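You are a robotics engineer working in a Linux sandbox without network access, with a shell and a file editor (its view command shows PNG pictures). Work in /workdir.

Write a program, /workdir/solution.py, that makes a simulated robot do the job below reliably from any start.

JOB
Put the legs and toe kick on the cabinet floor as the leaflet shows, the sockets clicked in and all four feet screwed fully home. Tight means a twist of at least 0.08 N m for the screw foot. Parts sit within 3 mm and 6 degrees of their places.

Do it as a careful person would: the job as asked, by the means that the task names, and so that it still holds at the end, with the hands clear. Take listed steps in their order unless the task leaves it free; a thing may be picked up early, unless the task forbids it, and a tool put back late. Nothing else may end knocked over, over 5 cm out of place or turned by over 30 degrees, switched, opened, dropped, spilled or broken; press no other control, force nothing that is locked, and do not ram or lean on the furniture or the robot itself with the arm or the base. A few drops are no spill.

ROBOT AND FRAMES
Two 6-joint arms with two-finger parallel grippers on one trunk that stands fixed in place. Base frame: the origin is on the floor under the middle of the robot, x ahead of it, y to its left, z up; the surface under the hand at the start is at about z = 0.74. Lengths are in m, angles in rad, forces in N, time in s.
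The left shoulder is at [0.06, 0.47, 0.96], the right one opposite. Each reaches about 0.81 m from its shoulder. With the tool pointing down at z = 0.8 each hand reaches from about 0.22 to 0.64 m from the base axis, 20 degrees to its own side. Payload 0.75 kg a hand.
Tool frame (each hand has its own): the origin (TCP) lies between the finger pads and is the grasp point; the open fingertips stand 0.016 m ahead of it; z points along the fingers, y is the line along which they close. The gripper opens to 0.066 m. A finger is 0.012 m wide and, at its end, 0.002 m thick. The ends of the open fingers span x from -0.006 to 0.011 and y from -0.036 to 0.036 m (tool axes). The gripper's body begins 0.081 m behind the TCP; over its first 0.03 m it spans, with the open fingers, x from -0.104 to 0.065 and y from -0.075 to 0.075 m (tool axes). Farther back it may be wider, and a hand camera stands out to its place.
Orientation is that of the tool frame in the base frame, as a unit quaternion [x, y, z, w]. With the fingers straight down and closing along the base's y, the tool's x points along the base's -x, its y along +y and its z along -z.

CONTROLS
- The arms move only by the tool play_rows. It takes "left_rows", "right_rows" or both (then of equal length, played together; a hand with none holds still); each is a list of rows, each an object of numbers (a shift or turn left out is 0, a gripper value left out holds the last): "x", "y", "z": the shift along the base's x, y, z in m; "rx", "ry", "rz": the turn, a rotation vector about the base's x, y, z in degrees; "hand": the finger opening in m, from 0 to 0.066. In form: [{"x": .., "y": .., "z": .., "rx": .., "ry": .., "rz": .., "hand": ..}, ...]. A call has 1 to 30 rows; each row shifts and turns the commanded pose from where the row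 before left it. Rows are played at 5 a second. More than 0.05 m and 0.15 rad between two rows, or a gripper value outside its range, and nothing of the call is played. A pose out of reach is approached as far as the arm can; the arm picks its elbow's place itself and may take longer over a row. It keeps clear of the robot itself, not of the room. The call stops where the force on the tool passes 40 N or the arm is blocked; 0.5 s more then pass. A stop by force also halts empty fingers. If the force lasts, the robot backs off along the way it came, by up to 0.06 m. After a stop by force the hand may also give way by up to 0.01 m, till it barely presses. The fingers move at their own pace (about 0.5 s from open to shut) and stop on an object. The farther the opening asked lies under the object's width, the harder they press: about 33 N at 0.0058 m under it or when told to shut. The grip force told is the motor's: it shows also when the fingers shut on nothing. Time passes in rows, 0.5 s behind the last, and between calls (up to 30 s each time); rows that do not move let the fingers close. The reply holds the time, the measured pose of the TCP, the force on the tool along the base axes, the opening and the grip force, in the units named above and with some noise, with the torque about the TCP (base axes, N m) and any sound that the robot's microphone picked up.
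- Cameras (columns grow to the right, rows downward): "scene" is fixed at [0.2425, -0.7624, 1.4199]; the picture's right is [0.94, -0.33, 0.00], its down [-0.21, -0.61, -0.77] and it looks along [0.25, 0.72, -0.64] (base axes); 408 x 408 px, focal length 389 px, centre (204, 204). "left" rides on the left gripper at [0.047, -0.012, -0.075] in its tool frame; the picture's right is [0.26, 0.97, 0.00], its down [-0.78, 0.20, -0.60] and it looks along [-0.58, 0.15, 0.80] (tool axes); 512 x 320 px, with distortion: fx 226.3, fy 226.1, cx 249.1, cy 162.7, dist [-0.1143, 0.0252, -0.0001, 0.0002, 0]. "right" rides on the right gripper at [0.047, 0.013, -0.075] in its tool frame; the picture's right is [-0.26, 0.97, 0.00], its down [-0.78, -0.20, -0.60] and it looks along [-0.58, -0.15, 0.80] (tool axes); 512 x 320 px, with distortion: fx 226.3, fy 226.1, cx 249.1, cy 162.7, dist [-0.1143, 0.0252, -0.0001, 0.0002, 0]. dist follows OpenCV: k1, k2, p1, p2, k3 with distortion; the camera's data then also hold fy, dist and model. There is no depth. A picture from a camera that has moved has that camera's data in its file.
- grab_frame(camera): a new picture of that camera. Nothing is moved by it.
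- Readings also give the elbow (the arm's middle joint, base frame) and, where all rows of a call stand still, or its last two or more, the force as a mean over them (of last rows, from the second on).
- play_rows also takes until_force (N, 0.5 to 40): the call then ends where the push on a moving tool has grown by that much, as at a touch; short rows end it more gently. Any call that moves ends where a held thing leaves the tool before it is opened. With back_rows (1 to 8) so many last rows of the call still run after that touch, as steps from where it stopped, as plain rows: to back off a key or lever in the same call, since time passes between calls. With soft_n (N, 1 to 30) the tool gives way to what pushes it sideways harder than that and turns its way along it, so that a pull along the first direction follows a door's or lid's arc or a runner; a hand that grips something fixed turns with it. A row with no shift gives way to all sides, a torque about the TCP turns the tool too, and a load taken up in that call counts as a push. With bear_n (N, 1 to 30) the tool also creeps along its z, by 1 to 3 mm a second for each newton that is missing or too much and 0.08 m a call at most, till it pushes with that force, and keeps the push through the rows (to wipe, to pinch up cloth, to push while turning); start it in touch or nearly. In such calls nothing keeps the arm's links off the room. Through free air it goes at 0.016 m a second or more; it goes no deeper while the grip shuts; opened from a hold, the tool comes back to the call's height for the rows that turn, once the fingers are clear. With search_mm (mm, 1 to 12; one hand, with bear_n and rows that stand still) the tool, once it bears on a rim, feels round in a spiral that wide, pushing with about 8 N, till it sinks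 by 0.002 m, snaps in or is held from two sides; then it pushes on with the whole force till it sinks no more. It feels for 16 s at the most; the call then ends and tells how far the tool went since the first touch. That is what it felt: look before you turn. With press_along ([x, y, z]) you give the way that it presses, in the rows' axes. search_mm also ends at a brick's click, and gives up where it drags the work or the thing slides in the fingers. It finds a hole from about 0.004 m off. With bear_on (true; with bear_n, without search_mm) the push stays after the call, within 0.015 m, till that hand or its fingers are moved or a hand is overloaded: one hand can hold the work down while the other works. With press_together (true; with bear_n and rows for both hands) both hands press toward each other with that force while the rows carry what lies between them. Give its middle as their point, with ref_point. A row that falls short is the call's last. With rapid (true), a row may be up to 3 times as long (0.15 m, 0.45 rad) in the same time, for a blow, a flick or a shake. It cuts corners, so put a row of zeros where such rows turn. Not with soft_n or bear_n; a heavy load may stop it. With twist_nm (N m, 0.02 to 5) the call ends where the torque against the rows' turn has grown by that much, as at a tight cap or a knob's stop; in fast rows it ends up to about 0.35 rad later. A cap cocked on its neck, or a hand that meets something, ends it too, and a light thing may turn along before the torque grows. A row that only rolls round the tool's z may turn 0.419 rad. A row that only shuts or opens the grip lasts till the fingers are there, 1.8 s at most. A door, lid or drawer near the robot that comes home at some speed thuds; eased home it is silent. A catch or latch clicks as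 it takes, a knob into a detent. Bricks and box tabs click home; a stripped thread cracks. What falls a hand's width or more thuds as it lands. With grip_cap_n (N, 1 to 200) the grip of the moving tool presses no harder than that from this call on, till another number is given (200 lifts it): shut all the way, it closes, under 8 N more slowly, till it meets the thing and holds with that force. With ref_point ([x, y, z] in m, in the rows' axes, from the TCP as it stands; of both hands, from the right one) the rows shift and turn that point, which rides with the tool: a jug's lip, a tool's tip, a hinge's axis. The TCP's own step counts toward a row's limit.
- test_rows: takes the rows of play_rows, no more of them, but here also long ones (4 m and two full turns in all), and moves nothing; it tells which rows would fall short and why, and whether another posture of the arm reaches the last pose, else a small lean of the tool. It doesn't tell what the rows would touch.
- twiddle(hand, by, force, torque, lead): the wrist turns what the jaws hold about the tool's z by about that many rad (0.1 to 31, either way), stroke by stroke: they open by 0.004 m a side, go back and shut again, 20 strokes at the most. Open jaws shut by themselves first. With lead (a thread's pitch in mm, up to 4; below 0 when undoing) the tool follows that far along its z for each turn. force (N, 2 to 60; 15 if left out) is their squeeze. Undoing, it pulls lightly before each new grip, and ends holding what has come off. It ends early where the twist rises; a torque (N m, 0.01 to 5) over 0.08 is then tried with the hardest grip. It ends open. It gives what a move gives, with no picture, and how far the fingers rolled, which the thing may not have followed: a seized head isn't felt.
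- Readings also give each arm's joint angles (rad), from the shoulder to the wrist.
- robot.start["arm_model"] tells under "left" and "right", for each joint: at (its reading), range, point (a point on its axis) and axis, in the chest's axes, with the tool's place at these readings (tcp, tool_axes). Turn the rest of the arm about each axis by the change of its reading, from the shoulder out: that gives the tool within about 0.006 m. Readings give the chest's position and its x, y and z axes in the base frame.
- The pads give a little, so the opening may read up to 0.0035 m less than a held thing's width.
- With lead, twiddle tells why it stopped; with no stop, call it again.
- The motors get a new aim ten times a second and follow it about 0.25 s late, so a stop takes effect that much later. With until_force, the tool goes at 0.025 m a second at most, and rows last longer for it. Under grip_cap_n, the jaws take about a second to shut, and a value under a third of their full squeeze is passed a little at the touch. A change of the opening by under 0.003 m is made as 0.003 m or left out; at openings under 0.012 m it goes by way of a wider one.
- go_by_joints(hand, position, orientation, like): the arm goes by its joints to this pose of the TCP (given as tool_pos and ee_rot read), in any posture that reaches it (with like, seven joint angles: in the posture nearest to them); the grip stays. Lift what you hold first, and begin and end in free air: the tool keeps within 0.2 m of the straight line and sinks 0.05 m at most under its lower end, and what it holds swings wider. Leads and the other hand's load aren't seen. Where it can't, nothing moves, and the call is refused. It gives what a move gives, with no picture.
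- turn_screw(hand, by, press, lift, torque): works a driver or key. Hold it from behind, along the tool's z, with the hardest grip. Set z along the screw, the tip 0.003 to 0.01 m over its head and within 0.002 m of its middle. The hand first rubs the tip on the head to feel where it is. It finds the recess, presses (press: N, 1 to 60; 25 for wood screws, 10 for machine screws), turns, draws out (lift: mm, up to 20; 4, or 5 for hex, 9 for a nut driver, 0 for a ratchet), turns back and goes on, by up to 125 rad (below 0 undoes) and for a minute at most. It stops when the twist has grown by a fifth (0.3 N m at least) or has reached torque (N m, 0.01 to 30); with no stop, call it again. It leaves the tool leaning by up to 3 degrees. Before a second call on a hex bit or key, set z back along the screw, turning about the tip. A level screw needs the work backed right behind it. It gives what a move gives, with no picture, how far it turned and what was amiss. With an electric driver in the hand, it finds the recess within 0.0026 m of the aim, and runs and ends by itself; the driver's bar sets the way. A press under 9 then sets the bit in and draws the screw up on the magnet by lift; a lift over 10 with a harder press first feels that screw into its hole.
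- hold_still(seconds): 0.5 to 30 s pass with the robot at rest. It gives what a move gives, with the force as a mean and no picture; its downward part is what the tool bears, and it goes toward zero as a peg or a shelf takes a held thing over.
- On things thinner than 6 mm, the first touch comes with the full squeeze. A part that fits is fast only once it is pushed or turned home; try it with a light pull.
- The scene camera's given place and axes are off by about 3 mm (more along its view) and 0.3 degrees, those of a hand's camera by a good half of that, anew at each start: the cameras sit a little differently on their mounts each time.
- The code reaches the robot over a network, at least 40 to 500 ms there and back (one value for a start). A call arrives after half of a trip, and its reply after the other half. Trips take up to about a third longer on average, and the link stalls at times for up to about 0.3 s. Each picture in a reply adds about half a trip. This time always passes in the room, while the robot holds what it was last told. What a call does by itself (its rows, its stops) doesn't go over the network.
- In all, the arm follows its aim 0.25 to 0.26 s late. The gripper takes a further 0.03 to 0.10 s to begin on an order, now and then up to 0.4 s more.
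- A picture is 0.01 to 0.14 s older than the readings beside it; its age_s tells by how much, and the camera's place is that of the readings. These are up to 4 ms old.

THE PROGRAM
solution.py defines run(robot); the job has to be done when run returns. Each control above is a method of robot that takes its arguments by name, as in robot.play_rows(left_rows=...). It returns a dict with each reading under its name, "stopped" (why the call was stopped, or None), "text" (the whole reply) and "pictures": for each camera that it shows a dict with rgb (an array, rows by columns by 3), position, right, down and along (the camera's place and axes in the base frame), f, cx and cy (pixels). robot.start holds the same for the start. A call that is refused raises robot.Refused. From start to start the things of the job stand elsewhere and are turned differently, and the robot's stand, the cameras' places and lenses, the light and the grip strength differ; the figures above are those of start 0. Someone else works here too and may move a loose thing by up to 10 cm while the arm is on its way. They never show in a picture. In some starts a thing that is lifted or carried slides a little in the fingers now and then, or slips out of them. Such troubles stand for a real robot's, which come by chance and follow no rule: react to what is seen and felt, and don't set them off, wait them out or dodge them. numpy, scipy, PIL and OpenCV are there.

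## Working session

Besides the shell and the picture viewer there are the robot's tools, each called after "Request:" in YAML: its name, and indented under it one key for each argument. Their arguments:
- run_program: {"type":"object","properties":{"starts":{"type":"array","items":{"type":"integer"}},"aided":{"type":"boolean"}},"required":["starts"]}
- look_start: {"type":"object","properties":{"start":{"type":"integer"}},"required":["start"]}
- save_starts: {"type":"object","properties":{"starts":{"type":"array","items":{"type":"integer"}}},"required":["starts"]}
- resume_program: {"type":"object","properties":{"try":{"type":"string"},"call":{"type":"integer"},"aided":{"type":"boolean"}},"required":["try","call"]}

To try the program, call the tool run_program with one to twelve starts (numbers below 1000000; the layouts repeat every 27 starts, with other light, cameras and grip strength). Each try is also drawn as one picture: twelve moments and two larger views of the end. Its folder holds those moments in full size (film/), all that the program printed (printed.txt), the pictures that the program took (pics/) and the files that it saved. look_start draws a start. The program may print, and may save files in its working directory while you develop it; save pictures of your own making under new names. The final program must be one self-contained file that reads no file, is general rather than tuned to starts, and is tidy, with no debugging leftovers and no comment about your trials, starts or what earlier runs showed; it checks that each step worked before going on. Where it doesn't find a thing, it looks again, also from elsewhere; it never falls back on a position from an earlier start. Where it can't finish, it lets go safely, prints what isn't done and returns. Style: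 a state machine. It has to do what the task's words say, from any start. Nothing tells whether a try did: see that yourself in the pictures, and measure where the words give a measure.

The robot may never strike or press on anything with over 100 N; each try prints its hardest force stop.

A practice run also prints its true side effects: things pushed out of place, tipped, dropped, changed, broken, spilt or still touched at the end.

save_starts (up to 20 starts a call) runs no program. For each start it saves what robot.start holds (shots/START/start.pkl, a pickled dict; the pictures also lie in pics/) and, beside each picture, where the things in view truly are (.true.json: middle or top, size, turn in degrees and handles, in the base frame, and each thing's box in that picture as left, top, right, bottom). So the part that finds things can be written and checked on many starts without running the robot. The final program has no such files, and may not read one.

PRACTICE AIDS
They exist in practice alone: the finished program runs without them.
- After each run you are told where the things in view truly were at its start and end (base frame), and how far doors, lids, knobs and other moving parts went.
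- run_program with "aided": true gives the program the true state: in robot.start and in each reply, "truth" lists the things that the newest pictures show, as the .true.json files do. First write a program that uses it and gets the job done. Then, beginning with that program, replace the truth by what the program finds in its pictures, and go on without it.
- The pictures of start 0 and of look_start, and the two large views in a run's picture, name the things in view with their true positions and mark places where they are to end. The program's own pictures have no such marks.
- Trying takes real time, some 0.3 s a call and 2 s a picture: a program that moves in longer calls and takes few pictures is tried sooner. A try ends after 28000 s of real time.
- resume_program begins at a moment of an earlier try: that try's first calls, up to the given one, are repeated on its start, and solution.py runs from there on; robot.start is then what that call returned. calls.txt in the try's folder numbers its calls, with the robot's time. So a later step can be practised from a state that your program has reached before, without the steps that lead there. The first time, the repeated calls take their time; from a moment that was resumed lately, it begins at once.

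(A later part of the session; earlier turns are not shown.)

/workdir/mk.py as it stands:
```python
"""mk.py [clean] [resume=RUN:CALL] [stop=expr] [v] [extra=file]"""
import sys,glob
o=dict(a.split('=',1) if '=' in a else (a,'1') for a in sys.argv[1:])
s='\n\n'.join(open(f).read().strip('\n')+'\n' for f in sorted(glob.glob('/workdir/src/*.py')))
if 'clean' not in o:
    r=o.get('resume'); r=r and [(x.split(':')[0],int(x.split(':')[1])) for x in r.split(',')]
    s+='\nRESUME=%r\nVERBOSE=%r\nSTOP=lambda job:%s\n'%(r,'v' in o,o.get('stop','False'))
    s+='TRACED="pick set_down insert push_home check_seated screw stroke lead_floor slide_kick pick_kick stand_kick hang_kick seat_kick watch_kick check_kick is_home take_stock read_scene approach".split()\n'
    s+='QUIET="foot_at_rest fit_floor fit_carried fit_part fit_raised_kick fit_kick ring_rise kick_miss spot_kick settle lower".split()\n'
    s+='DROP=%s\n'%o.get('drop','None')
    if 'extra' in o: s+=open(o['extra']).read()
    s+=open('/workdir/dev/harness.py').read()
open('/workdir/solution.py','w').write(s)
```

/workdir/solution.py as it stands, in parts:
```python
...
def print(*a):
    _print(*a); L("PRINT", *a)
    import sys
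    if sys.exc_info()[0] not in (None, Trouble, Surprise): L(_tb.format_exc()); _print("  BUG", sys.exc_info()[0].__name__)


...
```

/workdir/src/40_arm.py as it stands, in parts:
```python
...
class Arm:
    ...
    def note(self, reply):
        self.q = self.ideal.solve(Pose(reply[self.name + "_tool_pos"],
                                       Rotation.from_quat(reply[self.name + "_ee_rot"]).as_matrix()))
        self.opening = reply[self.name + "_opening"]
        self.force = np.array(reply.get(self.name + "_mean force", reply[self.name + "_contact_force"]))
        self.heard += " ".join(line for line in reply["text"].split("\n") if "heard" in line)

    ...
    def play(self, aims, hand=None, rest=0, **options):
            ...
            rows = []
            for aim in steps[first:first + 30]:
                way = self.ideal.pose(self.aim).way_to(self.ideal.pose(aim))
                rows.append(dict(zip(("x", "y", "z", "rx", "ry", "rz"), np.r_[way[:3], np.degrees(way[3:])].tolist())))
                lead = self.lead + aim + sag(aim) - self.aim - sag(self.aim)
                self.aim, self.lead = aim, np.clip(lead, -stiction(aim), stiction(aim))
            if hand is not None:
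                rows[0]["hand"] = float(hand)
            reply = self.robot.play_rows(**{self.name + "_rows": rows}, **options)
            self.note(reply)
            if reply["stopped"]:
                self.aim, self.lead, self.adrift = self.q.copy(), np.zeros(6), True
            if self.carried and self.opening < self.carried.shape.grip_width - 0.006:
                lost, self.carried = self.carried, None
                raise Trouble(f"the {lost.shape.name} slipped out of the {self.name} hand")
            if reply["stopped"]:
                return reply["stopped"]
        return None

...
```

```bash
cd /workdir && python - <<'E'
p='src/40_arm.py'
s=open(p).read()
old='''            reply = self.robot.play_rows(**{self.name + "_rows": rows}, **options)
            self.note(reply)
'''
new='''            try:
                reply = self.robot.play_rows(**{self.name + "_rows": rows}, **options)
            except self.robot.Refused:
                self.adrift = True
                raise
            self.note(reply)
'''
assert s.count(old)==1
open(p,'w').write(s.replace(old,new))
E
python mk.py clean && awk 'length>120' solution.py | head; python -c "
import ast,sys
src=open('solution.py').read()
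t=ast.parse(src)
import re,collections
names=collections.Counter(re.findall(r'[A-Za-z_][A-Za-z_0-9]*',src))
defs=[]
for n in ast.walk(t):
    if isinstance(n,(ast.FunctionDef,ast.ClassDef)): defs.append(n.name)
for n in t.body:
    if isinstance(n,ast.Assign):
        for x in ast.walk(n.targets[0]):
            if isinstance(x,ast.Name): defs.append(x.id)
    if isinstance(n,(ast.Import,ast.ImportFrom)):
        for a in n.names: defs.append(a.asname or a.name)
print([d for d in defs if names[d]<2])
"; wc -l solution.py; grep -n "open(\|print(\|pickle\|truth" solution.py; head -40 solution.py
```

```text
['__matmul__', 'on_calibrate', 'on_sockets', 'on_legs', 'on_kick', 'on_feet', 'on_check', 'on_recover', 'on_give_up']
2345 solution.py
2152:            print(f"{self.state.name}: {surprise}")
2154:            print(f"{self.state.name}: {trouble}")
2237:        print("Not done:", ", ".join(left or ["the last look over the work"]))
"""Fit four sockets, four legs, the toe kick and four screw feet to the cabinet floor.

The hand cameras find the things, and the floor's known outline serves to calibrate the arms.
A state machine (class Job) then works through the leaflet's steps and checks each of them.
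Units are metres, radians and newtons; poses are in the base frame unless named otherwise.
"""
from contextlib import contextmanager, suppress
from enum import Enum, auto
from functools import lru_cache, partial
from itertools import islice, product

import cv2
import numpy as np
from scipy.optimize import least_squares
from scipy.spatial.transform import Rotation

TABLE = 0.74
UP = np.array([0.0, 0.0, 1.0])
DOWN = np.diag([-1.0, 1.0, -1.0])
TURNS = np.radians(np.arange(0, 360, 15))


class Trouble(Exception):
    """A step did not work; the state machine takes stock and tries again."""


class Surprise(Exception):
    """A close look has changed what is known of the scene; the step is planned anew."""


# ---------------------------------------------------------------- poses

def rot_x(angle):
    c, s = np.cos(angle), np.sin(angle)
    return np.array([[1, 0, 0], [0, c, -s], [0, s, c]])


def rot_y(angle):
    c, s = np.cos(angle), np.sin(angle)
    return np.array([[c, 0, s], [0, 1, 0], [-s, 0, c]])
```

Request:
run_program:
  starts: [126,127,128,129,130,131,132,133,134,135,136,137]

```text
start 126: the program ran to its end; ended at 1708 s after 816 calls; force stops 1, the hardest at 40 N; side effects: none; picture: runs/079_start126/film.png
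truly, at the start (base frame, m): cabinet floor middle [0.421, -0.095, 0.749], turned -96.0 degrees; cabinet leg middle [0.511, 0.138, 0.782], turned -60.0 degrees; cabinet leg middle [0.543, 0.303, 0.782], turned 114.0 degrees; cabinet leg middle [0.604, -0.237, 0.782], turned -16.0 degrees; cabinet leg middle [0.5, -0.46, 0.782], turned 83.0 degrees; toe kick middle [0.662, 0.181, 0.781], turned -107.0 degrees; leg socket middle [0.326, 0.115, 0.76], turned -88.0 degrees; leg socket middle [0.324, 0.251, 0.76], turned -80.0 degrees; leg socket middle [0.43, 0.194, 0.76], turned -89.0 degrees; leg socket middle [0.417, 0.343, 0.76], turned -101.0 degrees; screw foot middle [0.612, -0.405, 0.757], turned -60.0 degrees; screw foot middle [0.348, -0.406, 0.757], turned 26.0 degrees; screw foot middle [0.335, -0.332, 0.757], turned -84.0 degrees; screw foot middle [0.6, -0.315, 0.757], turned -106.0 degrees
truly, at the end (base frame, m): cabinet floor middle [0.362, -0.031, 0.749], turned -91.0 degrees; cabinet leg middle [0.444, 0.078, 0.806], turned -168.0 degrees; cabinet leg middle [0.314, 0.08, 0.806], turned -20.0 degrees; cabinet leg middle [0.311, -0.14, 0.806], turned -13.0 degrees; cabinet leg middle [0.441, -0.142, 0.806], turned 73.0 degrees; toe kick middle [0.302, -0.03, 0.799], turned -91.0 degrees; leg socket middle [0.314, 0.08, 0.768], turned -99.0 degrees; leg socket middle [0.441, -0.142, 0.768], turned -37.0 degrees; leg socket middle [0.311, -0.14, 0.768], turned -109.0 degrees; leg socket middle [0.444, 0.078, 0.768], turned 164.0 degrees; screw foot middle [0.444, 0.078, 0.847], turned 138.0 degrees; screw foot middle [0.314, 0.08, 0.847], turned -95.0 degrees; screw foot middle [0.311, -0.14, 0.847], turned -162.0 degrees; screw foot middle [0.441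, -0.142, 0.847], turned -131.0 degrees
FEET: the foot is not where it was

start 127: the program ran to its end; ended at 1895 s after 819 calls; force stops 0; side effects: none; picture: runs/079_start127/film.png
truly, at the start (base frame, m): cabinet floor middle [0.391, -0.079, 0.749], turned -90.0 degrees; cabinet leg middle [0.6, 0.202, 0.782], turned -173.0 degrees; cabinet leg middle [0.378, 0.123, 0.782], turned 19.0 degrees; cabinet leg middle [0.296, -0.3, 0.782], turned 14.0 degrees; cabinet leg middle [0.343, -0.415, 0.782], turned -9.0 degrees; toe kick middle [0.621, -0.08, 0.781], turned -90.0 degrees; leg socket middle [0.317, 0.218, 0.76], turned 163.0 degrees; leg socket middle [0.365, 0.386, 0.76], turned -151.0 degrees; leg socket middle [0.509, 0.144, 0.76], turned 143.0 degrees; leg socket middle [0.462, 0.275, 0.76], turned -79.0 degrees; screw foot middle [0.472, -0.334, 0.757], turned 50.0 degrees; screw foot middle [0.39, -0.29, 0.757], turned 101.0 degrees; screw foot middle [0.539, -0.447, 0.757], turned -80.0 degrees; screw foot middle [0.555, -0.311, 0.757], turned 133.0 degrees
truly, at the end (base frame, m): cabinet floor middle [0.35, -0.023, 0.749], turned -91.0 degrees; cabinet leg middle [0.303, 0.088, 0.806], turned 120.0 degrees; cabinet leg middle [0.433, 0.085, 0.806], turned 176.0 degrees; cabinet leg middle [0.298, -0.132, 0.806], turned -10.0 degrees; cabinet leg middle [0.428, -0.135, 0.806], turned 74.0 degrees; toe kick middle [0.289, -0.022, 0.799], turned -91.0 degrees; leg socket middle [0.303, 0.088, 0.768], turned -155.0 degrees; leg socket middle [0.433, 0.085, 0.768], turned 103.0 degrees; leg socket middle [0.297, -0.132, 0.768], turned 113.0 degrees; leg socket middle [0.427, -0.135, 0.768], turned -50.0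 degrees; screw foot middle [0.298, -0.132, 0.847], turned 45.0 degrees; screw foot middle [0.428, -0.135, 0.847], turned 167.0 degrees; screw foot middle [0.433, 0.085, 0.847], turned 28.0 degrees; screw foot middle [0.303, 0.088, 0.847], turned 50.0 degrees
SOCKETS: the socket is not where it was

start 128: the program ran to its end; ended at 1733 s after 830 calls; force stops 0; side effects: none; picture: runs/079_start128/film.png
truly, at the start (base frame, m): cabinet floor middle [0.42, -0.08, 0.749], turned -90.0 degrees; cabinet leg middle [0.448, 0.32, 0.782], turned 2.0 degrees; cabinet leg middle [0.537, 0.221, 0.782], turned 95.0 degrees; cabinet leg middle [0.6, -0.289, 0.782], turned -64.0 degrees; cabinet leg middle [0.321, -0.312, 0.782], turned -26.0 degrees; toe kick middle [0.621, -0.08, 0.781], turned -90.0 degrees; leg socket middle [0.348, 0.152, 0.76], turned 84.0 degrees; leg socket middle [0.36, 0.277, 0.76], turned -54.0 degrees; leg socket middle [0.497, 0.148, 0.76], turned -149.0 degrees; leg socket middle [0.648, 0.195, 0.76], turned 171.0 degrees; screw foot middle [0.401, -0.364, 0.757], turned 14.0 degrees; screw foot middle [0.311, -0.509, 0.757], turned 80.0 degrees; screw foot middle [0.414, -0.293, 0.757], turned 6.0 degrees; screw foot middle [0.528, -0.323, 0.757], turned 134.0 degrees
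truly, at the end (base frame, m): cabinet floor middle [0.356, -0.017, 0.749], turned -88.0 degrees; cabinet leg middle [0.302, 0.091, 0.806], turned -104.0 degrees; cabinet leg middle [0.432, 0.096, 0.806], turned -93.0 degrees; cabinet leg middle [0.44, -0.124, 0.806], turned -117.0 degrees; cabinet leg middle [0.31, -0.128, 0.806], turned -53.0 degrees; toe kick middle [0.295, -0.019, 0.799], turned -88.0 degrees; leg socket middle [0.302, 0.092, 0.768], turned 80.0 degrees; leg socket middle [0.432, 0.096, 0.768], turned -140.0 degrees; leg socket middle [0.309, -0.128, 0.768], turned 139.0 degrees; leg socket middle [0.439, -0.124, 0.768], turned -156.0 degrees; screw foot middle [0.31, -0.128, 0.847], turned -43.0 degrees; screw foot middle [0.432, 0.096, 0.847], turned -123.0 degrees; screw foot middle [0.44, -0.124, 0.847], turned -41.0 degrees; screw foot middle [0.302, 0.091, 0.847], turned -23.0 degrees
SOCKETS: the socket is not where it was

start 129: the program ran to its end; ended at 4605 s after 1210 calls; force stops 0; side effects: none; picture: runs/079_start129/film.png
truly, at the start (base frame, m): cabinet floor middle [0.344, -0.004, 0.749], turned -87.0 degrees; cabinet leg middle [0.447, 0.191, 0.782], turned -106.0 degrees; cabinet leg middle [0.503, 0.282, 0.782], turned -101.0 degrees; cabinet leg middle [0.312, -0.362, 0.782], turned -136.0 degrees; cabinet leg middle [0.365, -0.218, 0.782], turned -129.0 degrees; toe kick middle [0.611, -0.042, 0.781], turned 93.0 degrees; leg socket middle [0.297, 0.418, 0.76], turned 98.0 degrees; leg socket middle [0.289, 0.217, 0.76], turned 23.0 degrees; leg socket middle [0.4, 0.394, 0.76], turned 96.0 degrees; leg socket middle [0.533, 0.188, 0.76], turned 108.0 degrees; screw foot middle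 [0.455, -0.214, 0.757], turned 82.0 degrees; screw foot middle [0.411, -0.302, 0.757], turned -63.0 degrees; screw foot middle [0.645, -0.254, 0.757], turned 107.0 degrees; screw foot middle [0.432, -0.412, 0.757], turned -94.0 degrees
truly, at the end (base frame, m): cabinet floor middle [0.339, -0.01, 0.749], turned -88.0 degrees; cabinet leg middle [0.415, 0.103, 0.806], turned 169.0 degrees; cabinet leg middle [0.285, 0.098, 0.806], turned -138.0 degrees; cabinet leg middle [0.424, -0.117, 0.806], turned -40.0 degrees; cabinet leg middle [0.293, -0.123, 0.806], turned -98.0 degrees; toe kick middle [0.52, -0.339, 0.758], turned 79.0 degrees; leg socket middle [0.424, -0.117, 0.768], turned 94.0 degrees; leg socket middle [0.285, 0.097, 0.768], turned 12.0 degrees; leg socket middle [0.294, -0.122, 0.768], turned 43.0 degrees; leg socket middle [0.415, 0.103, 0.768], turned 17.0 degrees; screw foot middle [0.455, -0.214, 0.757], turned 82.0 degrees; screw foot middle [0.411, -0.302, 0.757], turned -63.0 degrees; screw foot middle [0.645, -0.254, 0.757], turned 107.0 degrees; screw foot middle [0.432, -0.412, 0.757], turned -94.0 degrees
KICK: the toe kick slipped out of the right hand
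KICK: the toe kick is not found
KICK: the toe kick is not found
KICK: the toe kick is not found
KICK: the toe kick is not found
KICK: the toe kick is not found
KICK: the toe kick is not found
KICK: the toe kick is not found
KICK: the toe kick is not found
KICK: the toe kick is not found
KICK: the toe kick is not found
KICK: the toe kick is not found
KICK: the toe kick is not found
KICK: the toe kick is not found
KICK: the toe kick is not found
Not done: foot not in place (4 of 4), toe kick not in place, foot not tight (4 of 4)

start 130: the program ran to its end; ended at 1789 s after 796 calls; force stops 0; side effects: none; picture: runs/079_start130/film.png
truly, at the start (base frame, m): cabinet floor middle [0.413, -0.048, 0.749], turned -94.0 degrees; cabinet leg middle [0.446, 0.236, 0.782], turned 66.0 degrees; cabinet leg middle [0.304, 0.197, 0.782], turned -88.0 degrees; cabinet leg middle [0.452, -0.521, 0.782], turned -148.0 degrees; cabinet leg middle [0.502, -0.255, 0.782], turned 54.0 degrees; toe kick middle [0.621, -0.08, 0.781], turned -90.0 degrees; leg socket middle [0.538, 0.317, 0.76], turned -127.0 degrees; leg socket middle [0.355, 0.338, 0.76], turned 165.0 degrees; leg socket middle [0.447, 0.308, 0.76], turned -106.0 degrees; leg socket middle [0.523, 0.224, 0.76], turned -84.0 degrees; screw foot middle [0.451, -0.326, 0.757], turned 11.0 degrees; screw foot middle [0.377, -0.405, 0.757], turned -70.0 degrees; screw foot middle [0.603, -0.298, 0.757], turned -117.0 degrees; screw foot middle [0.311, -0.254, 0.757], turned 67.0 degrees
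truly, at the end (base frame, m): cabinet floor middle [0.368, -0.006, 0.749], turned -89.0 degrees; cabinet leg middle [0.446, 0.105, 0.806], turned -114.0 degrees; cabinet leg middle [0.316, 0.102, 0.806], turned -157.0 degrees; cabinet leg middle [0.32, -0.117, 0.806], turned 129.0 degrees; cabinet leg middle [0.451, -0.114, 0.806], turned 60.0 degrees; toe kick middle [0.308, -0.007, 0.799], turned -89.0 degrees; leg socket middle [0.451, -0.114, 0.768], turned -112.0 degrees; leg socket middle [0.446, 0.106, 0.768], turned 72.0 degrees; leg socket middle [0.321, -0.117, 0.768], turned -94.0 degrees; leg socket middle [0.316, 0.103, 0.768], turned -118.0 degrees; screw foot middle [0.451, -0.114, 0.847], turned 23.0 degrees; screw foot middle [0.446, 0.105, 0.847], turned 66.0 degrees; screw foot middle [0.316, 0.102, 0.847], turned 135.0 degrees; screw foot middle [0.32, -0.117, 0.847], turned -108.0 degrees

start 131: the program ran to its end; ended at 1938 s after 823 calls; force stops 0; side effects: none; picture: runs/079_start131/film.png
truly, at the start (base frame, m): cabinet floor middle [0.399, -0.019, 0.749], turned -94.0 degrees; cabinet leg middle [0.508, 0.326, 0.782], turned -126.0 degrees; cabinet leg middle [0.641, 0.3, 0.782], turned -31.0 degrees; cabinet leg middle [0.661, -0.276, 0.782], turned 48.0 degrees; cabinet leg middle [0.56, -0.293, 0.782], turned 93.0 degrees; toe kick middle [0.621, 0.02, 0.781], turned -90.0 degrees; leg socket middle [0.617, 0.374, 0.76], turned 118.0 degrees; leg socket middle [0.324, 0.357, 0.76], turned -159.0 degrees; leg socket middle [0.519, 0.23, 0.76], turned -93.0 degrees; leg socket middle [0.519, 0.439, 0.76], turned -74.0 degrees; screw foot middle [0.356, -0.301, 0.757], turned 127.0 degrees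; screw foot middle [0.506, -0.376, 0.757], turned 133.0 degrees; screw foot middle [0.6, -0.182, 0.757], turned -175.0 degrees; screw foot middle [0.489, -0.254, 0.757], turned -44.0 degrees
truly, at the end (base frame, m): cabinet floor middle [0.384, -0.005, 0.749], turned -95.0 degrees; cabinet leg middle [0.473, 0.098, 0.806], turned 0.0 degrees; cabinet leg middle [0.344, 0.109, 0.806], turned -105.0 degrees; cabinet leg middle [0.325, -0.11, 0.806], turned -16.0 degrees; cabinet leg middle [0.455, -0.121, 0.806], turned 152.0 degrees; toe kick middle [0.324, 0.001, 0.799], turned -95.0 degrees; leg socket middle [0.455, -0.121, 0.768], turned 157.0 degrees; leg socket middle [0.325, -0.11, 0.768], turned 153.0 degrees; leg socket middle [0.344, 0.109, 0.768], turned -133.0 degrees; leg socket middle [0.473, 0.098, 0.768], turned 171.0 degrees; screw foot middle [0.325, -0.11, 0.847], turned 42.0 degrees; screw foot middle [0.473, 0.098, 0.847], turned -120.0 degrees; screw foot middle [0.344, 0.109, 0.847], turned -90.0 degrees; screw foot middle [0.455, -0.121, 0.847], turned 7.0 degrees

start 132: the program ran to its end; ended at 1932 s after 790 calls; force stops 0; side effects: none; picture: runs/079_start132/film.png
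truly, at the start (base frame, m): cabinet floor middle [0.413, -0.007, 0.749], turned -86.0 degrees; cabinet leg middle [0.529, 0.286, 0.782], turned 62.0 degrees; cabinet leg middle [0.688, 0.039, 0.782], turned -141.0 degrees; cabinet leg middle [0.489, -0.337, 0.782], turned 41.0 degrees; cabinet leg middle [0.585, -0.349, 0.782], turned 115.0 degrees; toe kick middle [0.621, -0.03, 0.781], turned -90.0 degrees; leg socket middle [0.548, 0.367, 0.76], turned -142.0 degrees; leg socket middle [0.357, 0.217, 0.76], turned -57.0 degrees; leg socket middle [0.374, 0.418, 0.76], turned 45.0 degrees; leg socket middle [0.322, 0.326, 0.76], turned -83.0 degrees; screw foot middle [0.337, -0.359, 0.757], turned 91.0 degrees; screw foot middle [0.559, -0.229, 0.757], turned 16.0 degrees; screw foot middle [0.463, -0.446, 0.757], turned 96.0 degrees; screw foot middle [0.426, -0.23, 0.757], turned 107.0 degrees
truly, at the end (base frame, m): cabinet floor middle [0.369, 0.004, 0.749], turned -83.0 degrees; cabinet leg middle [0.435, 0.123, 0.806], turned -59.0 degrees; cabinet leg middle [0.305, 0.106, 0.806], turned 129.0 degrees; cabinet leg middle [0.462, -0.095, 0.806], turned 12.0 degrees; cabinet leg middle [0.334, -0.112, 0.806], turned 17.0 degrees; toe kick middle [0.308, -0.004, 0.799], turned -83.0 degrees; leg socket middle [0.434, 0.123, 0.768], turned 178.0 degrees; leg socket middle [0.305, 0.106, 0.768], turned -78.0 degrees; leg socket middle [0.462, -0.095, 0.768], turned 60.0 degrees; leg socket middle [0.333, -0.112, 0.768], turned -108.0 degrees; screw foot middle [0.305, 0.106, 0.847], turned 3.0 degrees; screw foot middle [0.334, -0.112, 0.847], turned -139.0 degrees; screw foot middle [0.435, 0.123, 0.847], turned -54.0 degrees; screw foot middle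 [0.462, -0.095, 0.847], turned 78.0 degrees

start 133: the program ran to its end; ended at 2272 s after 936 calls; force stops 1, the hardest at 40 N; side effects: none; picture: runs/079_start133/film.png
truly, at the start (base frame, m): cabinet floor middle [0.412, -0.08, 0.749], turned -2.0 degrees; cabinet leg middle [0.659, 0.268, 0.782], turned -163.0 degrees; cabinet leg middle [0.462, 0.268, 0.782], turned -83.0 degrees; cabinet leg middle [0.606, -0.232, 0.782], turned 54.0 degrees; cabinet leg middle [0.569, -0.431, 0.782], turned -22.0 degrees; toe kick middle [0.621, -0.03, 0.781], turned -90.0 degrees; leg socket middle [0.572, 0.223, 0.76], turned 34.0 degrees; leg socket middle [0.403, 0.385, 0.76], turned -169.0 degrees; leg socket middle [0.363, 0.272, 0.76], turned -121.0 degrees; leg socket middle [0.391, 0.11, 0.76], turned 117.0 degrees; screw foot middle [0.32, -0.3, 0.757], turned 47.0 degrees; screw foot middle [0.312, -0.4, 0.757], turned 97.0 degrees; screw foot middle [0.501, -0.297, 0.757], turned 114.0 degrees; screw foot middle [0.581, -0.319, 0.757], turned -31.0 degrees
truly, at the end (base frame, m): cabinet floor middle [0.375, -0.029, 0.749], turned -74.0 degrees; cabinet leg middle [0.298, 0.063, 0.806], turned 116.0 degrees; cabinet leg middle [0.423, 0.098, 0.806], turned -67.0 degrees; cabinet leg middle [0.357, -0.148, 0.806], turned -87.0 degrees; cabinet leg middle [0.482, -0.113, 0.806], turned 17.0 degrees; toe kick middle [0.317, -0.045, 0.799], turned -74.0 degrees; leg socket middle [0.357, -0.149, 0.768], turned 52.0 degrees; leg socket middle [0.482, -0.114, 0.768], turned -151.0 degrees; leg socket middle [0.298, 0.063, 0.768], turned 116.0 degrees; leg socket middle [0.423, 0.098, 0.768], turned 44.0 degrees;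 screw foot middle [0.357, -0.148, 0.847], turned -117.0 degrees; screw foot middle [0.423, 0.098, 0.847], turned 69.0 degrees; screw foot middle [0.482, -0.113, 0.847], turned 135.0 degrees; screw foot middle [0.298, 0.063, 0.847], turned -28.0 degrees
SOCKETS: the socket is not where it was

start 134: the program ran to its end; ended at 1684 s after 804 calls; force stops 0; side effects: none; picture: runs/079_start134/film.png
truly, at the start (base frame, m): cabinet floor middle [0.406, -0.077, 0.749], turned -92.0 degrees; cabinet leg middle [0.312, 0.144, 0.782], turned 88.0 degrees; cabinet leg middle [0.371, 0.175, 0.782], turned 11.0 degrees; cabinet leg middle [0.613, -0.278, 0.782], turned -2.0 degrees; cabinet leg middle [0.535, -0.371, 0.782], turned 112.0 degrees; toe kick middle [0.639, 0.01, 0.781], turned 87.0 degrees; leg socket middle [0.464, 0.178, 0.76], turned 96.0 degrees; leg socket middle [0.372, 0.297, 0.76], turned -151.0 degrees; leg socket middle [0.724, 0.242, 0.76], turned 17.0 degrees; leg socket middle [0.536, 0.298, 0.76], turned 68.0 degrees; screw foot middle [0.398, -0.535, 0.757], turned 13.0 degrees; screw foot middle [0.407, -0.399, 0.757], turned -15.0 degrees; screw foot middle [0.486, -0.3, 0.757], turned -72.0 degrees; screw foot middle [0.345, -0.29, 0.757], turned -146.0 degrees; leaflet middle [0.836, -0.159, 0.873], turned -96.0 degrees
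truly, at the end (base frame, m): cabinet floor middle [0.334, -0.051, 0.749], turned -83.0 degrees; cabinet leg middle [0.271, 0.052, 0.806], turned -111.0 degrees; cabinet leg middle [0.4, 0.067, 0.806], turned -83.0 degrees; cabinet leg middle [0.297, -0.166, 0.806], turned 2.0 degrees; cabinet leg middle [0.426, -0.151, 0.806], turned 151.0 degrees; toe kick middle [0.274, -0.058, 0.799], turned -83.0 degrees; leg socket middle [0.271, 0.053, 0.768], turned 86.0 degrees; leg socket middle [0.297, -0.166, 0.768], turned -177.0 degrees; leg socket middle [0.4, 0.068, 0.768], turned 35.0 degrees; leg socket middle [0.426, -0.151, 0.768], turned 97.0 degrees; screw foot middle [0.4, 0.067, 0.847], turned -167.0 degrees; screw foot middle [0.271, 0.052, 0.847], turned 165.0 degrees; screw foot middle [0.426, -0.151, 0.847], turned -42.0 degrees; screw foot middle [0.297, -0.166, 0.847], turned 169.0 degrees

start 135: the program ran to its end; ended at 1720 s after 791 calls; force stops 0; side effects: none; picture: runs/079_start135/film.png
truly, at the start (base frame, m): cabinet floor middle [0.408, 0.037, 0.749], turned -101.0 degrees; cabinet leg middle [0.629, 0.429, 0.782], turned -72.0 degrees; cabinet leg middle [0.471, 0.452, 0.782], turned -34.0 degrees; cabinet leg middle [0.721, -0.281, 0.782], turned -111.0 degrees; cabinet leg middle [0.453, -0.429, 0.782], turned 62.0 degrees; toe kick middle [0.617, 0.027, 0.781], turned 88.0 degrees; leg socket middle [0.403, 0.329, 0.76], turned 139.0 degrees; leg socket middle [0.627, 0.292, 0.76], turned 30.0 degrees; leg socket middle [0.302, 0.388, 0.76], turned -102.0 degrees; leg socket middle [0.511, 0.27, 0.76], turned -166.0 degrees; screw foot middle [0.532, -0.268, 0.757], turned -169.0 degrees; screw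 foot middle [0.332, -0.361, 0.757], turned -41.0 degrees; screw foot middle [0.413, -0.222, 0.757], turned -118.0 degrees; screw foot middle [0.329, -0.244, 0.757], turned -93.0 degrees
truly, at the end (base frame, m): cabinet floor middle [0.4, 0.041, 0.749], turned -100.0 degrees; cabinet leg middle [0.498, 0.135, 0.806], turned 118.0 degrees; cabinet leg middle [0.37, 0.158, 0.806], turned 162.0 degrees; cabinet leg middle [0.332, -0.059, 0.806], turned -4.0 degrees; cabinet leg middle [0.46, -0.081, 0.806], turned 116.0 degrees; toe kick middle [0.34, 0.052, 0.799], turned -100.0 degrees; leg socket middle [0.369, 0.158, 0.768], turned 87.0 degrees; leg socket middle [0.331, -0.059, 0.768], turned -22.0 degrees; leg socket middle [0.459, -0.081, 0.768], turned -103.0 degrees; leg socket middle [0.498, 0.135, 0.768], turned 93.0 degrees; screw foot middle [0.37, 0.158, 0.847], turned -173.0 degrees; screw foot middle [0.498, 0.135, 0.847], turned -95.0 degrees; screw foot middle [0.46, -0.081, 0.847], turned -92.0 degrees; screw foot middle [0.332, -0.059, 0.847], turned -141.0 degrees

start 136: the program ran to its end; ended at 1816 s after 837 calls; force stops 0; side effects: none; picture: runs/079_start136/film.png
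truly, at the start (base frame, m): cabinet floor middle [0.411, 0.032, 0.749], turned -94.0 degrees; cabinet leg middle [0.429, 0.315, 0.782], turned -47.0 degrees; cabinet leg middle [0.7, 0.186, 0.782], turned 9.0 degrees; cabinet leg middle [0.364, -0.226, 0.782], turned -89.0 degrees; cabinet leg middle [0.612, -0.189, 0.782], turned 178.0 degrees; toe kick middle [0.621, 0.02, 0.781], turned -90.0 degrees; leg socket middle [0.353, 0.32, 0.76], turned -17.0 degrees; leg socket middle [0.402, 0.449, 0.76], turned -118.0 degrees; leg socket middle [0.549, 0.246, 0.76], turned -70.0 degrees; leg socket middle [0.678, 0.31, 0.76], turned 173.0 degrees; screw foot middle [0.38, -0.36, 0.757], turned -117.0 degrees; screw foot middle [0.463, -0.224, 0.757], turned 177.0 degrees; screw foot middle [0.299, -0.313, 0.757], turned -62.0 degrees; screw foot middle [0.539, -0.234, 0.757], turned 169.0 degrees
truly, at the end (base frame, m): cabinet floor middle [0.36, -0.005, 0.749], turned -93.0 degrees; cabinet leg middle [0.446, 0.1, 0.806], turned 153.0 degrees; cabinet leg middle [0.317, 0.107, 0.806], turned -158.0 degrees; cabinet leg middle [0.305, -0.113, 0.806], turned 122.0 degrees; cabinet leg middle [0.434, -0.119, 0.806], turned -143.0 degrees; toe kick middle [0.3, -0.002, 0.799], turned -93.0 degrees; leg socket middle [0.317, 0.107, 0.768], turned -51.0 degrees; leg socket middle [0.446, 0.1, 0.768], turned 118.0 degrees; leg socket middle [0.304, -0.112, 0.768], turned -85.0 degrees; leg socket middle [0.434, -0.12, 0.768], turned -175.0 degrees; screw foot middle [0.446, 0.1, 0.847], turned 46.0 degrees; screw foot middle [0.434, -0.119, 0.847], turned -118.0 degrees; screw foot middle [0.305, -0.113, 0.847], turned 154.0 degrees; screw foot middle [0.317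, 0.107, 0.847], turned 120.0 degrees
SOCKETS: the socket is not where it was

start 137: the program ran to its end; ended at 2137 s after 992 calls; force stops 3, the hardest at 40 N; side effects: none; picture: runs/079_start137/film.png
truly, at the start (base frame, m): cabinet floor middle [0.465, -0.06, 0.749], turned -93.0 degrees; cabinet leg middle [0.638, 0.159, 0.782], turned 177.0 degrees; cabinet leg middle [0.705, 0.171, 0.782], turned 70.0 degrees; cabinet leg middle [0.642, -0.373, 0.782], turned -80.0 degrees; cabinet leg middle [0.581, -0.427, 0.782], turned 30.0 degrees; toe kick middle [0.671, -0.13, 0.781], turned -90.0 degrees; leg socket middle [0.552, 0.34, 0.76], turned 172.0 degrees; leg socket middle [0.363, 0.185, 0.76], turned 145.0 degrees; leg socket middle [0.405, 0.309, 0.76], turned 110.0 degrees; leg socket middle [0.48, 0.213, 0.76], turned -179.0 degrees; screw foot middle [0.457, -0.454, 0.757], turned -130.0 degrees; screw foot middle [0.478, -0.3, 0.757], turned -82.0 degrees; screw foot middle [0.666, -0.523, 0.757], turned 162.0 degrees; screw foot middle [0.397, -0.279, 0.757], turned 174.0 degrees
truly, at the end (base frame, m): cabinet floor middle [0.39, -0.001, 0.749], turned -93.0 degrees; cabinet leg middle [0.477, 0.104, 0.806], turned -64.0 degrees; cabinet leg middle [0.347, 0.112, 0.806], turned 114.0 degrees; cabinet leg middle [0.334, -0.107, 0.806], turned 177.0 degrees; cabinet leg middle [0.464, -0.115, 0.806], turned 126.0 degrees; toe kick middle [0.33, 0.003, 0.799], turned -94.0 degrees; leg socket middle [0.477, 0.104, 0.768], turned 66.0 degrees; leg socket middle [0.347, 0.112, 0.768], turned 124.0 degrees; leg socket middle [0.464, -0.116, 0.768], turned 145.0 degrees; leg socket middle [0.334, -0.108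, 0.768], turned 157.0 degrees; screw foot middle [0.347, 0.112, 0.847], turned -179.0 degrees; screw foot middle [0.334, -0.107, 0.847], turned 163.0 degrees; screw foot middle [0.477, 0.104, 0.847], turned 40.0 degrees; screw foot middle [0.464, -0.115, 0.847], turned -115.0 degrees
SOCKETS: the socket is not where it was
```

View /workdir/runs/079_start129/film.png

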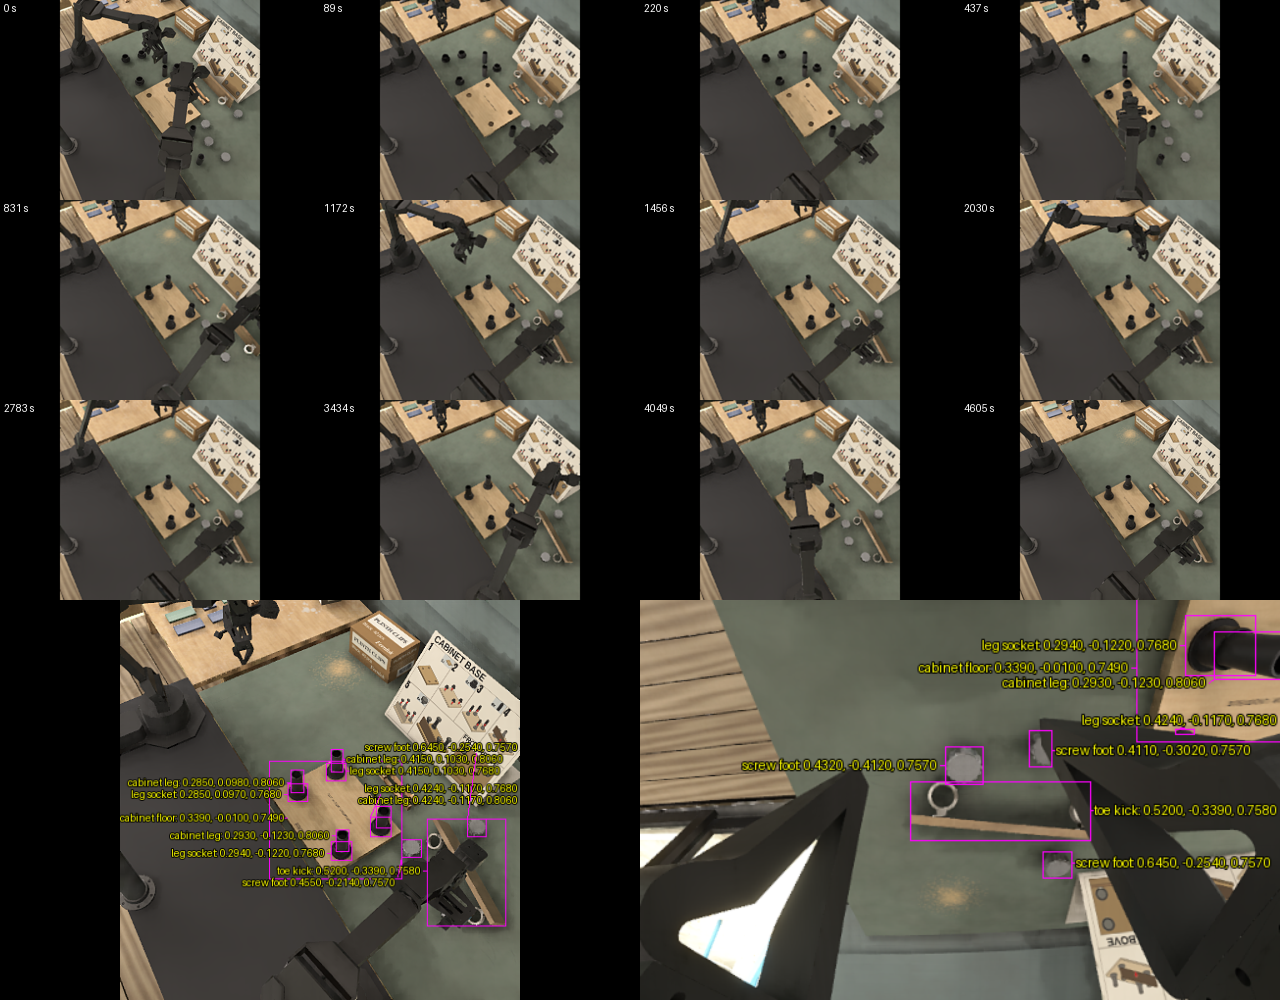

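```bash
cd /workdir && cp solution.py v/solution_079.py && rm -rf src_bak8 && cp -r src src_bak8 && ls runs/079_start129 runs/079_start129/film && ls runs/079_start129/pics | wc -l && ls runs/079_start129/pics | grep png | sed -n '60,130p' | tr '\n' ' ' && cat src/55_finders.py
```

```text
runs/079_start129:
calls.txt
film
film.png
pics
printed.txt
solution.py

runs/079_start129/film:
00_0s.png
01_89s.png
02_220s.png
03_437s.png
04_831s.png
05_1172s.png
06_1456s.png
07_2030s.png
08_2783s.png
09_3434s.png
10_4049s.png
11_4605s.png
750
107_left.png 1083_right.png 1085_right.png 1089_right.png 1091_right.png 1095_right.png 1100_right.png 1102_right.png 1104_right.png 1106_right.png 1108_right.png 1111_right.png 1116_left.png 1118_left.png 1120_left.png 1122_left.png 1124_left.png 1127_left.png 1129_left.png 1131_left.png 1135_left.png 1137_left.png 1141_left.png 1146_right.png 1148_right.png 1152_right.png 1154_right.png 1158_right.png 1164_right.png 1166_right.png 1168_right.png 1170_right.png 1172_right.png 1175_right.png 1179_left.png 117_left.png 1181_left.png 1183_left.png 1185_left.png 1187_left.png 1190_left.png 1192_left.png 1194_left.png 1198_left.png 1200_left.png 1204_left.png 1209_right.png 1211_right.png 1216_right.png 1218_right.png 1222_right.png 1227_right.png 1229_right.png 1231_right.png 1233_right.png 1235_right.png 1238_right.png 1242_left.png 1244_left.png 1246_left.png 1248_left.png 1250_left.png 1253_left.png 1255_left.png 1257_left.png 1261_left.png 1263_left.png 1268_left.png 1273_right.png 1275_right.png 1279_right.png def likeness(shape, colour):
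    """How much each pixel looks like that shape's material, from 0 to 1."""
    green = colour[..., 1] + 0.01
    red, blue = colour[..., 0] / green, colour[..., 2] / green
    if shape is KICK:
        return ramp(red, 1.16, 1.24) * ramp(-blue, -0.95, -0.89) * ramp(-green, -1.5, -1.3)
    if shape is FOOT:
        grey = ramp(0.25 * red + 0.75 * blue, 1.02, 1.055) * ramp(-red, -1.3, -1.2)
        return grey * ramp(green, 0.42, 0.52) * ramp(-green, -1.75, -1.5)
    return ramp(-green, -0.68, -0.52)


def contrast(shape, colour):
    """An image that falls where the shape's outline is crossed outward."""
    if shape in (BOARD, FOOT_ENDS):
        return colour * [1, 1, 1.5]
    if shape is RINGS:
        return colour @ [-2.16, 0, 3]
    if shape in (FOOT, FOOT_HEAD, FOOT_RIBS):
        return 4 * (colour @ [-0.25, -0.45, 1]) / np.sqrt(np.maximum(colour[..., 1], 0.3))
    return -colour.mean(-1)


def sights_of(shape, views, others=()):
    return [(shape, view, view.hiding(contrast(shape, view.colour), others)) for view in views]


def close_sights(part, view, others=()):
    """From close by, the rim of a foot's flat end shows too; it tells how the foot leans."""
    return [sights_of(shape, [view], others)[0] for shape in ((FOOT_RIBS, FOOT_ENDS) if part is FOOT else [part])]


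def part_scores(shape, views, others, spots):
    """For each spot, how well the pictures show the part standing there."""
    inside = np.vstack([piece.middle + circle(8) * (piece.radius - 0.003) + z * UP for piece in shape.pieces
                        if piece.radius > 0.015 for z in np.array([-1, 1]) * (piece.half - 0.002)])
    widest = max(shape.pieces, key=lambda piece: piece.radius)
    levels = widest.middle + np.linspace(-0.8, 0.8, 3)[:, None] * widest.half * UP
    images = [view.hiding(likeness(shape, view.colour), others) for view in views]
    middle = seen_at(views, images, spots + widest.middle)
    likely, scores, weights = spots[middle > 0.4], [], []
    for view, image in zip(views, images):
        aside = unit(np.cross(UP, likely - view.pose.p))[:, None] * (widest.radius + 0.005)
        outside = np.concatenate([levels + aside, levels - aside], 1)
        within, beyond = (sample(image, view.pixels(likely[:, None] + probes)).T for probes in (inside, outside))
        scores.append(mean_seen(within, len(inside) * 0.6) ** 2 - 0.7 * mean_seen(beyond, 2))
        weights.append(1 / length(likely - view.pose.p) ** 2)
    result = np.zeros(len(spots))
    weights = np.where(np.isnan(scores), 0, weights)
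    result[middle > 0.4] = np.nansum(weights * scores, 0) / (weights.sum(0) + 1)
    return result


def fit_part(shape, guess, views, others=(), spread=(0.005, 0.005, 0.001), reaches=(5, 3, 2)):
    return Fit(sights_of(shape, views, others), guess, FREE_TWISTS[:3], spread, reaches)


def spot_parts(shape, views, others, spots, count, least=0.45, least_share=0.38):
    """Up to count parts of one kind that stand at any of these spots."""
    scores, found = part_scores(shape, views, others, spots), []
    while len(found) < count and scores.max() > least:
        best = spots[scores.argmax()]
        fit = best_fit(fit_part(shape, Pose(best), views, others, reaches=(reach, 5, 3, 2)) for reach in (5, 9))
        if fit.share > least_share:
            found.append(Thing(shape, fit.pose))
        scores[length(spots - best) < 0.035] = 0
    return found


def foot_at_rest(standing, spot, view, others):
    """The pose of a foot at a spot, seen from close by: the standing one, or on its side, or upside down."""
    sights, twists, best = close_sights(FOOT, view, others), FREE_TWISTS[[0, 1, 2, 5]], (0.7, None)
    for rest in FOOT.rests:
        for turn in TURNS[::3] if on_its_side(rest) else [0]:
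            pose = upright(*spot, turn) @ rest
            pose = Fit(sights[:1], pose, twists, (0.006, 0.006, 0.001, 0.4), (10, 6, 4, 2, 2)).pose
            pose = Fit(sights, pose, twists, (0.002, 0.002, 0.001, 0.2), (4, 3, 2)).pose
            shares = sum(Fit([sight], pose, twists[:3], [0.0005] * 3, (3, 2)).share for sight in sights)
            face = sample(view.colour[..., 1], view.pixels(pose @ FOOT_ENDS.face(pose.inverse @ view.pose.p)))
            score = shares - 4 * np.nanstd(face) / np.nanmean(face) + 0.2 * stands(pose)
            best = max(best, (score, standing if stands(pose) else pose), key=lambda option: option[0])
    return best[1]


def kick_sights(views, others=()):
    return sights_of(BOARD, views, others) + sights_of(RINGS, views, others)


def fit_kick(guesses, views, others=(), twists=LEVEL_TWISTS):
    """The toe kick as it rests on the table."""
    sights = kick_sights(views, others)
    return best_fit(Fit(sights, guess, twists, twists @ np.repeat([0.01, 0.05], 3), reaches)
                    for guess, reaches in product(guesses, WIDE_AND_NARROW))


def fit_raised_kick(guesses, views):
    """The toe kick over the floor, in the hand or on the legs."""
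    sights, spread = kick_sights(views), (0.004, 0.004, 0.004, 0.03, 0.03, 0.02)
    return best_fit(Fit(sights, guess, FREE_TWISTS, spread, (8, 5, 3, 2, 2)) for guess in guesses)


def ring_rise(mouth, views):
    """How far above its place a white ring of the toe kick is seen on its black leg; NaN if it is not there."""
    rises, depth, scores, weights = np.arange(-0.006, KICK_RISE, 0.0005), RING_HIGH - RING_LOW, [], []
    probes = (0.0215, -0.003), (0.0215, 0.003), (0.0195, depth), (0.016, depth + 0.003)
    for view in views:
        image, toward = view.hiding(ramp(view.colour[..., 2], 0.5, 1.6)), unit((view.pose.p - mouth) * [1, 1, 0])
        facing = np.array([rot_z(angle) @ toward for angle in np.linspace(-0.8, 0.8, 9)])[:, None]
        under, low, top, above = (sample(image, view.pixels(mouth + radius * facing + (z + rises[:, None]) * UP))
                                  for radius, z in probes)
        scores.append(np.nan_to_num(mean_seen(np.maximum(low - under, 0) + np.maximum(top - above, 0), 5)) / 2)
        weights.append(scores[-1].max() ** 2 / length(view.pose.p - mouth) ** 2 + 1e-9)
    score = np.average(scores, 0, weights)
    return np.average(rises, weights=np.maximum(score - 0.8 * score.max(), 0)) if score.max() > 0.1 else np.nan


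def spot_hung_kick(seat, views):
    """The pose of the toe kick if it is on the legs: all the way down or not, upright or cocked."""
    first, second = (ring_rise(mouth, views) for mouth in seat @ RING_MOUTHS)
    if np.isnan(first + second):
        return None
    slant = (first - second) / length(RING_MOUTHS[1] - RING_MOUTHS[0])
    fit = fit_raised_kick([seat @ Pose(BETWEEN_RINGS + (first + second) / 2 * UP, R) @ Pose(-BETWEEN_RINGS)
                           for R in (rot_y(slant), rot_x(0.18), rot_x(0.35))], views)
    return fit.pose if fit.share > 0.5 else None


def kick_miss(seat, pose):
    """How far the toe kick is seen from its seat; its lean counts too, and its height is the least sure."""
    return max(length((pose @ BETWEEN_RINGS - seat @ BETWEEN_RINGS) * [1, 1, 0.5]), 0.04 * pose.lean)


def spot_board(views, images, roll):
    """Rough pose of a long brown board that rests on the table, rolled by this angle from upright."""
    def strip(y, weight, surround, local):
        beyond = (abs(local - [0, y, 0]) - BOARD.pieces[0].half)[:, :2].max(1)
        return np.select([beyond < 0, beyond < 0.016], [weight, surround]) / (beyond < 0).sum()

    rest, layers = Pose(0.006 * abs(np.sin(roll)) * UP, rot_x(roll)), []
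    for height, *weights in ((0.02, 1, 0), (0.076, 1, -0.2), (0.1, -0.5, 0)):
        _, y, z = rest @ (height * UP)
        layers.append((from_above(views, images, z) ** 2, partial(strip, y, *weights)))
    return best_match(layers) @ rest


def spot_kick(views, others=()):
    """The pose of the toe kick: standing, leaning on its rings or on its face, or somewhere between.

    The board looks the same four ways round; the rings tell which of them it is.
    """
    images, best = [view.hiding(likeness(KICK, view.colour), others) for view in views], (0.85, None)
    rings, middle = sights_of(RINGS, views, others), BOARD.pieces[0].middle
    for roll in np.radians([0, -41, 90, -65, 20]):
        board = spot_board(views, images, roll)
        for R in (np.eye(3), rot_x(np.pi), rot_y(np.pi), rot_z(np.pi)):
            guess = board @ Pose(middle - R @ middle, R)
            if guess.lean > 2:
                continue
            if roll:   # a fallen one may be at any lean, also with an edge on something
                guess = fit_kick([guess, over(guess, 0.012)], views, others, FREE_TWISTS).pose
            fit = fit_kick([guess], views, others, FREE_TWISTS if roll else LEVEL_TWISTS)
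            if fit.share > 0.55 and fit.count > 150:
                score = fit.share + Fit(rings, fit.pose, FREE_TWISTS[:3], [0.002] * 3, (5, 3, 2)).share
                best = max(best, (score, fit.pose), key=lambda option: option[0])
        if best[0] > 1.2:
            break
    return best[1]


def fit_carried(view, carried):
    """Where a part sits between the pads, in the tool frame; it may have slid or turned there."""
    x, y, z = view.tool.R.T
    sights = close_sights(carried.shape, view)
    axis, best = carried.pose.R[:, 2], None
    centred = Pose(carried.pose.p * [1, 0, 1], matrix_of(np.cross(axis, axis * [1, 0, 1])) @ carried.pose.R)
    for slide, turn in product((0, 0.006, 0.012, -0.006), (0, 0.15, -0.15, 0.3, -0.3)):
        guess = view.tool @ Pose([0, 0, slide], rot_y(turn)) @ centred
        twists = np.array([[*along, 0, 0, 0] for along in (x, y, z)]
                          + [[*np.cross(about, guess.p - view.tool.p), *about] for about in (x, y)])
        guess = Fit(sights[:1], guess, twists[:3], (0.003, 0.001, 0.002), (10, 6, 4)).pose
        fit = Fit(sights, guess, twists, (0.002, 0.001, 0.002, 0.01, 0.03), (6, 4, 2, 2))
        if best is None or fit.share > best.share + 0.06:
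            best = fit
        if best.share > 0.75 and turn < 0:
            break
    return view.tool.inverse @ best.pose if best.share > 0.35 else None
```

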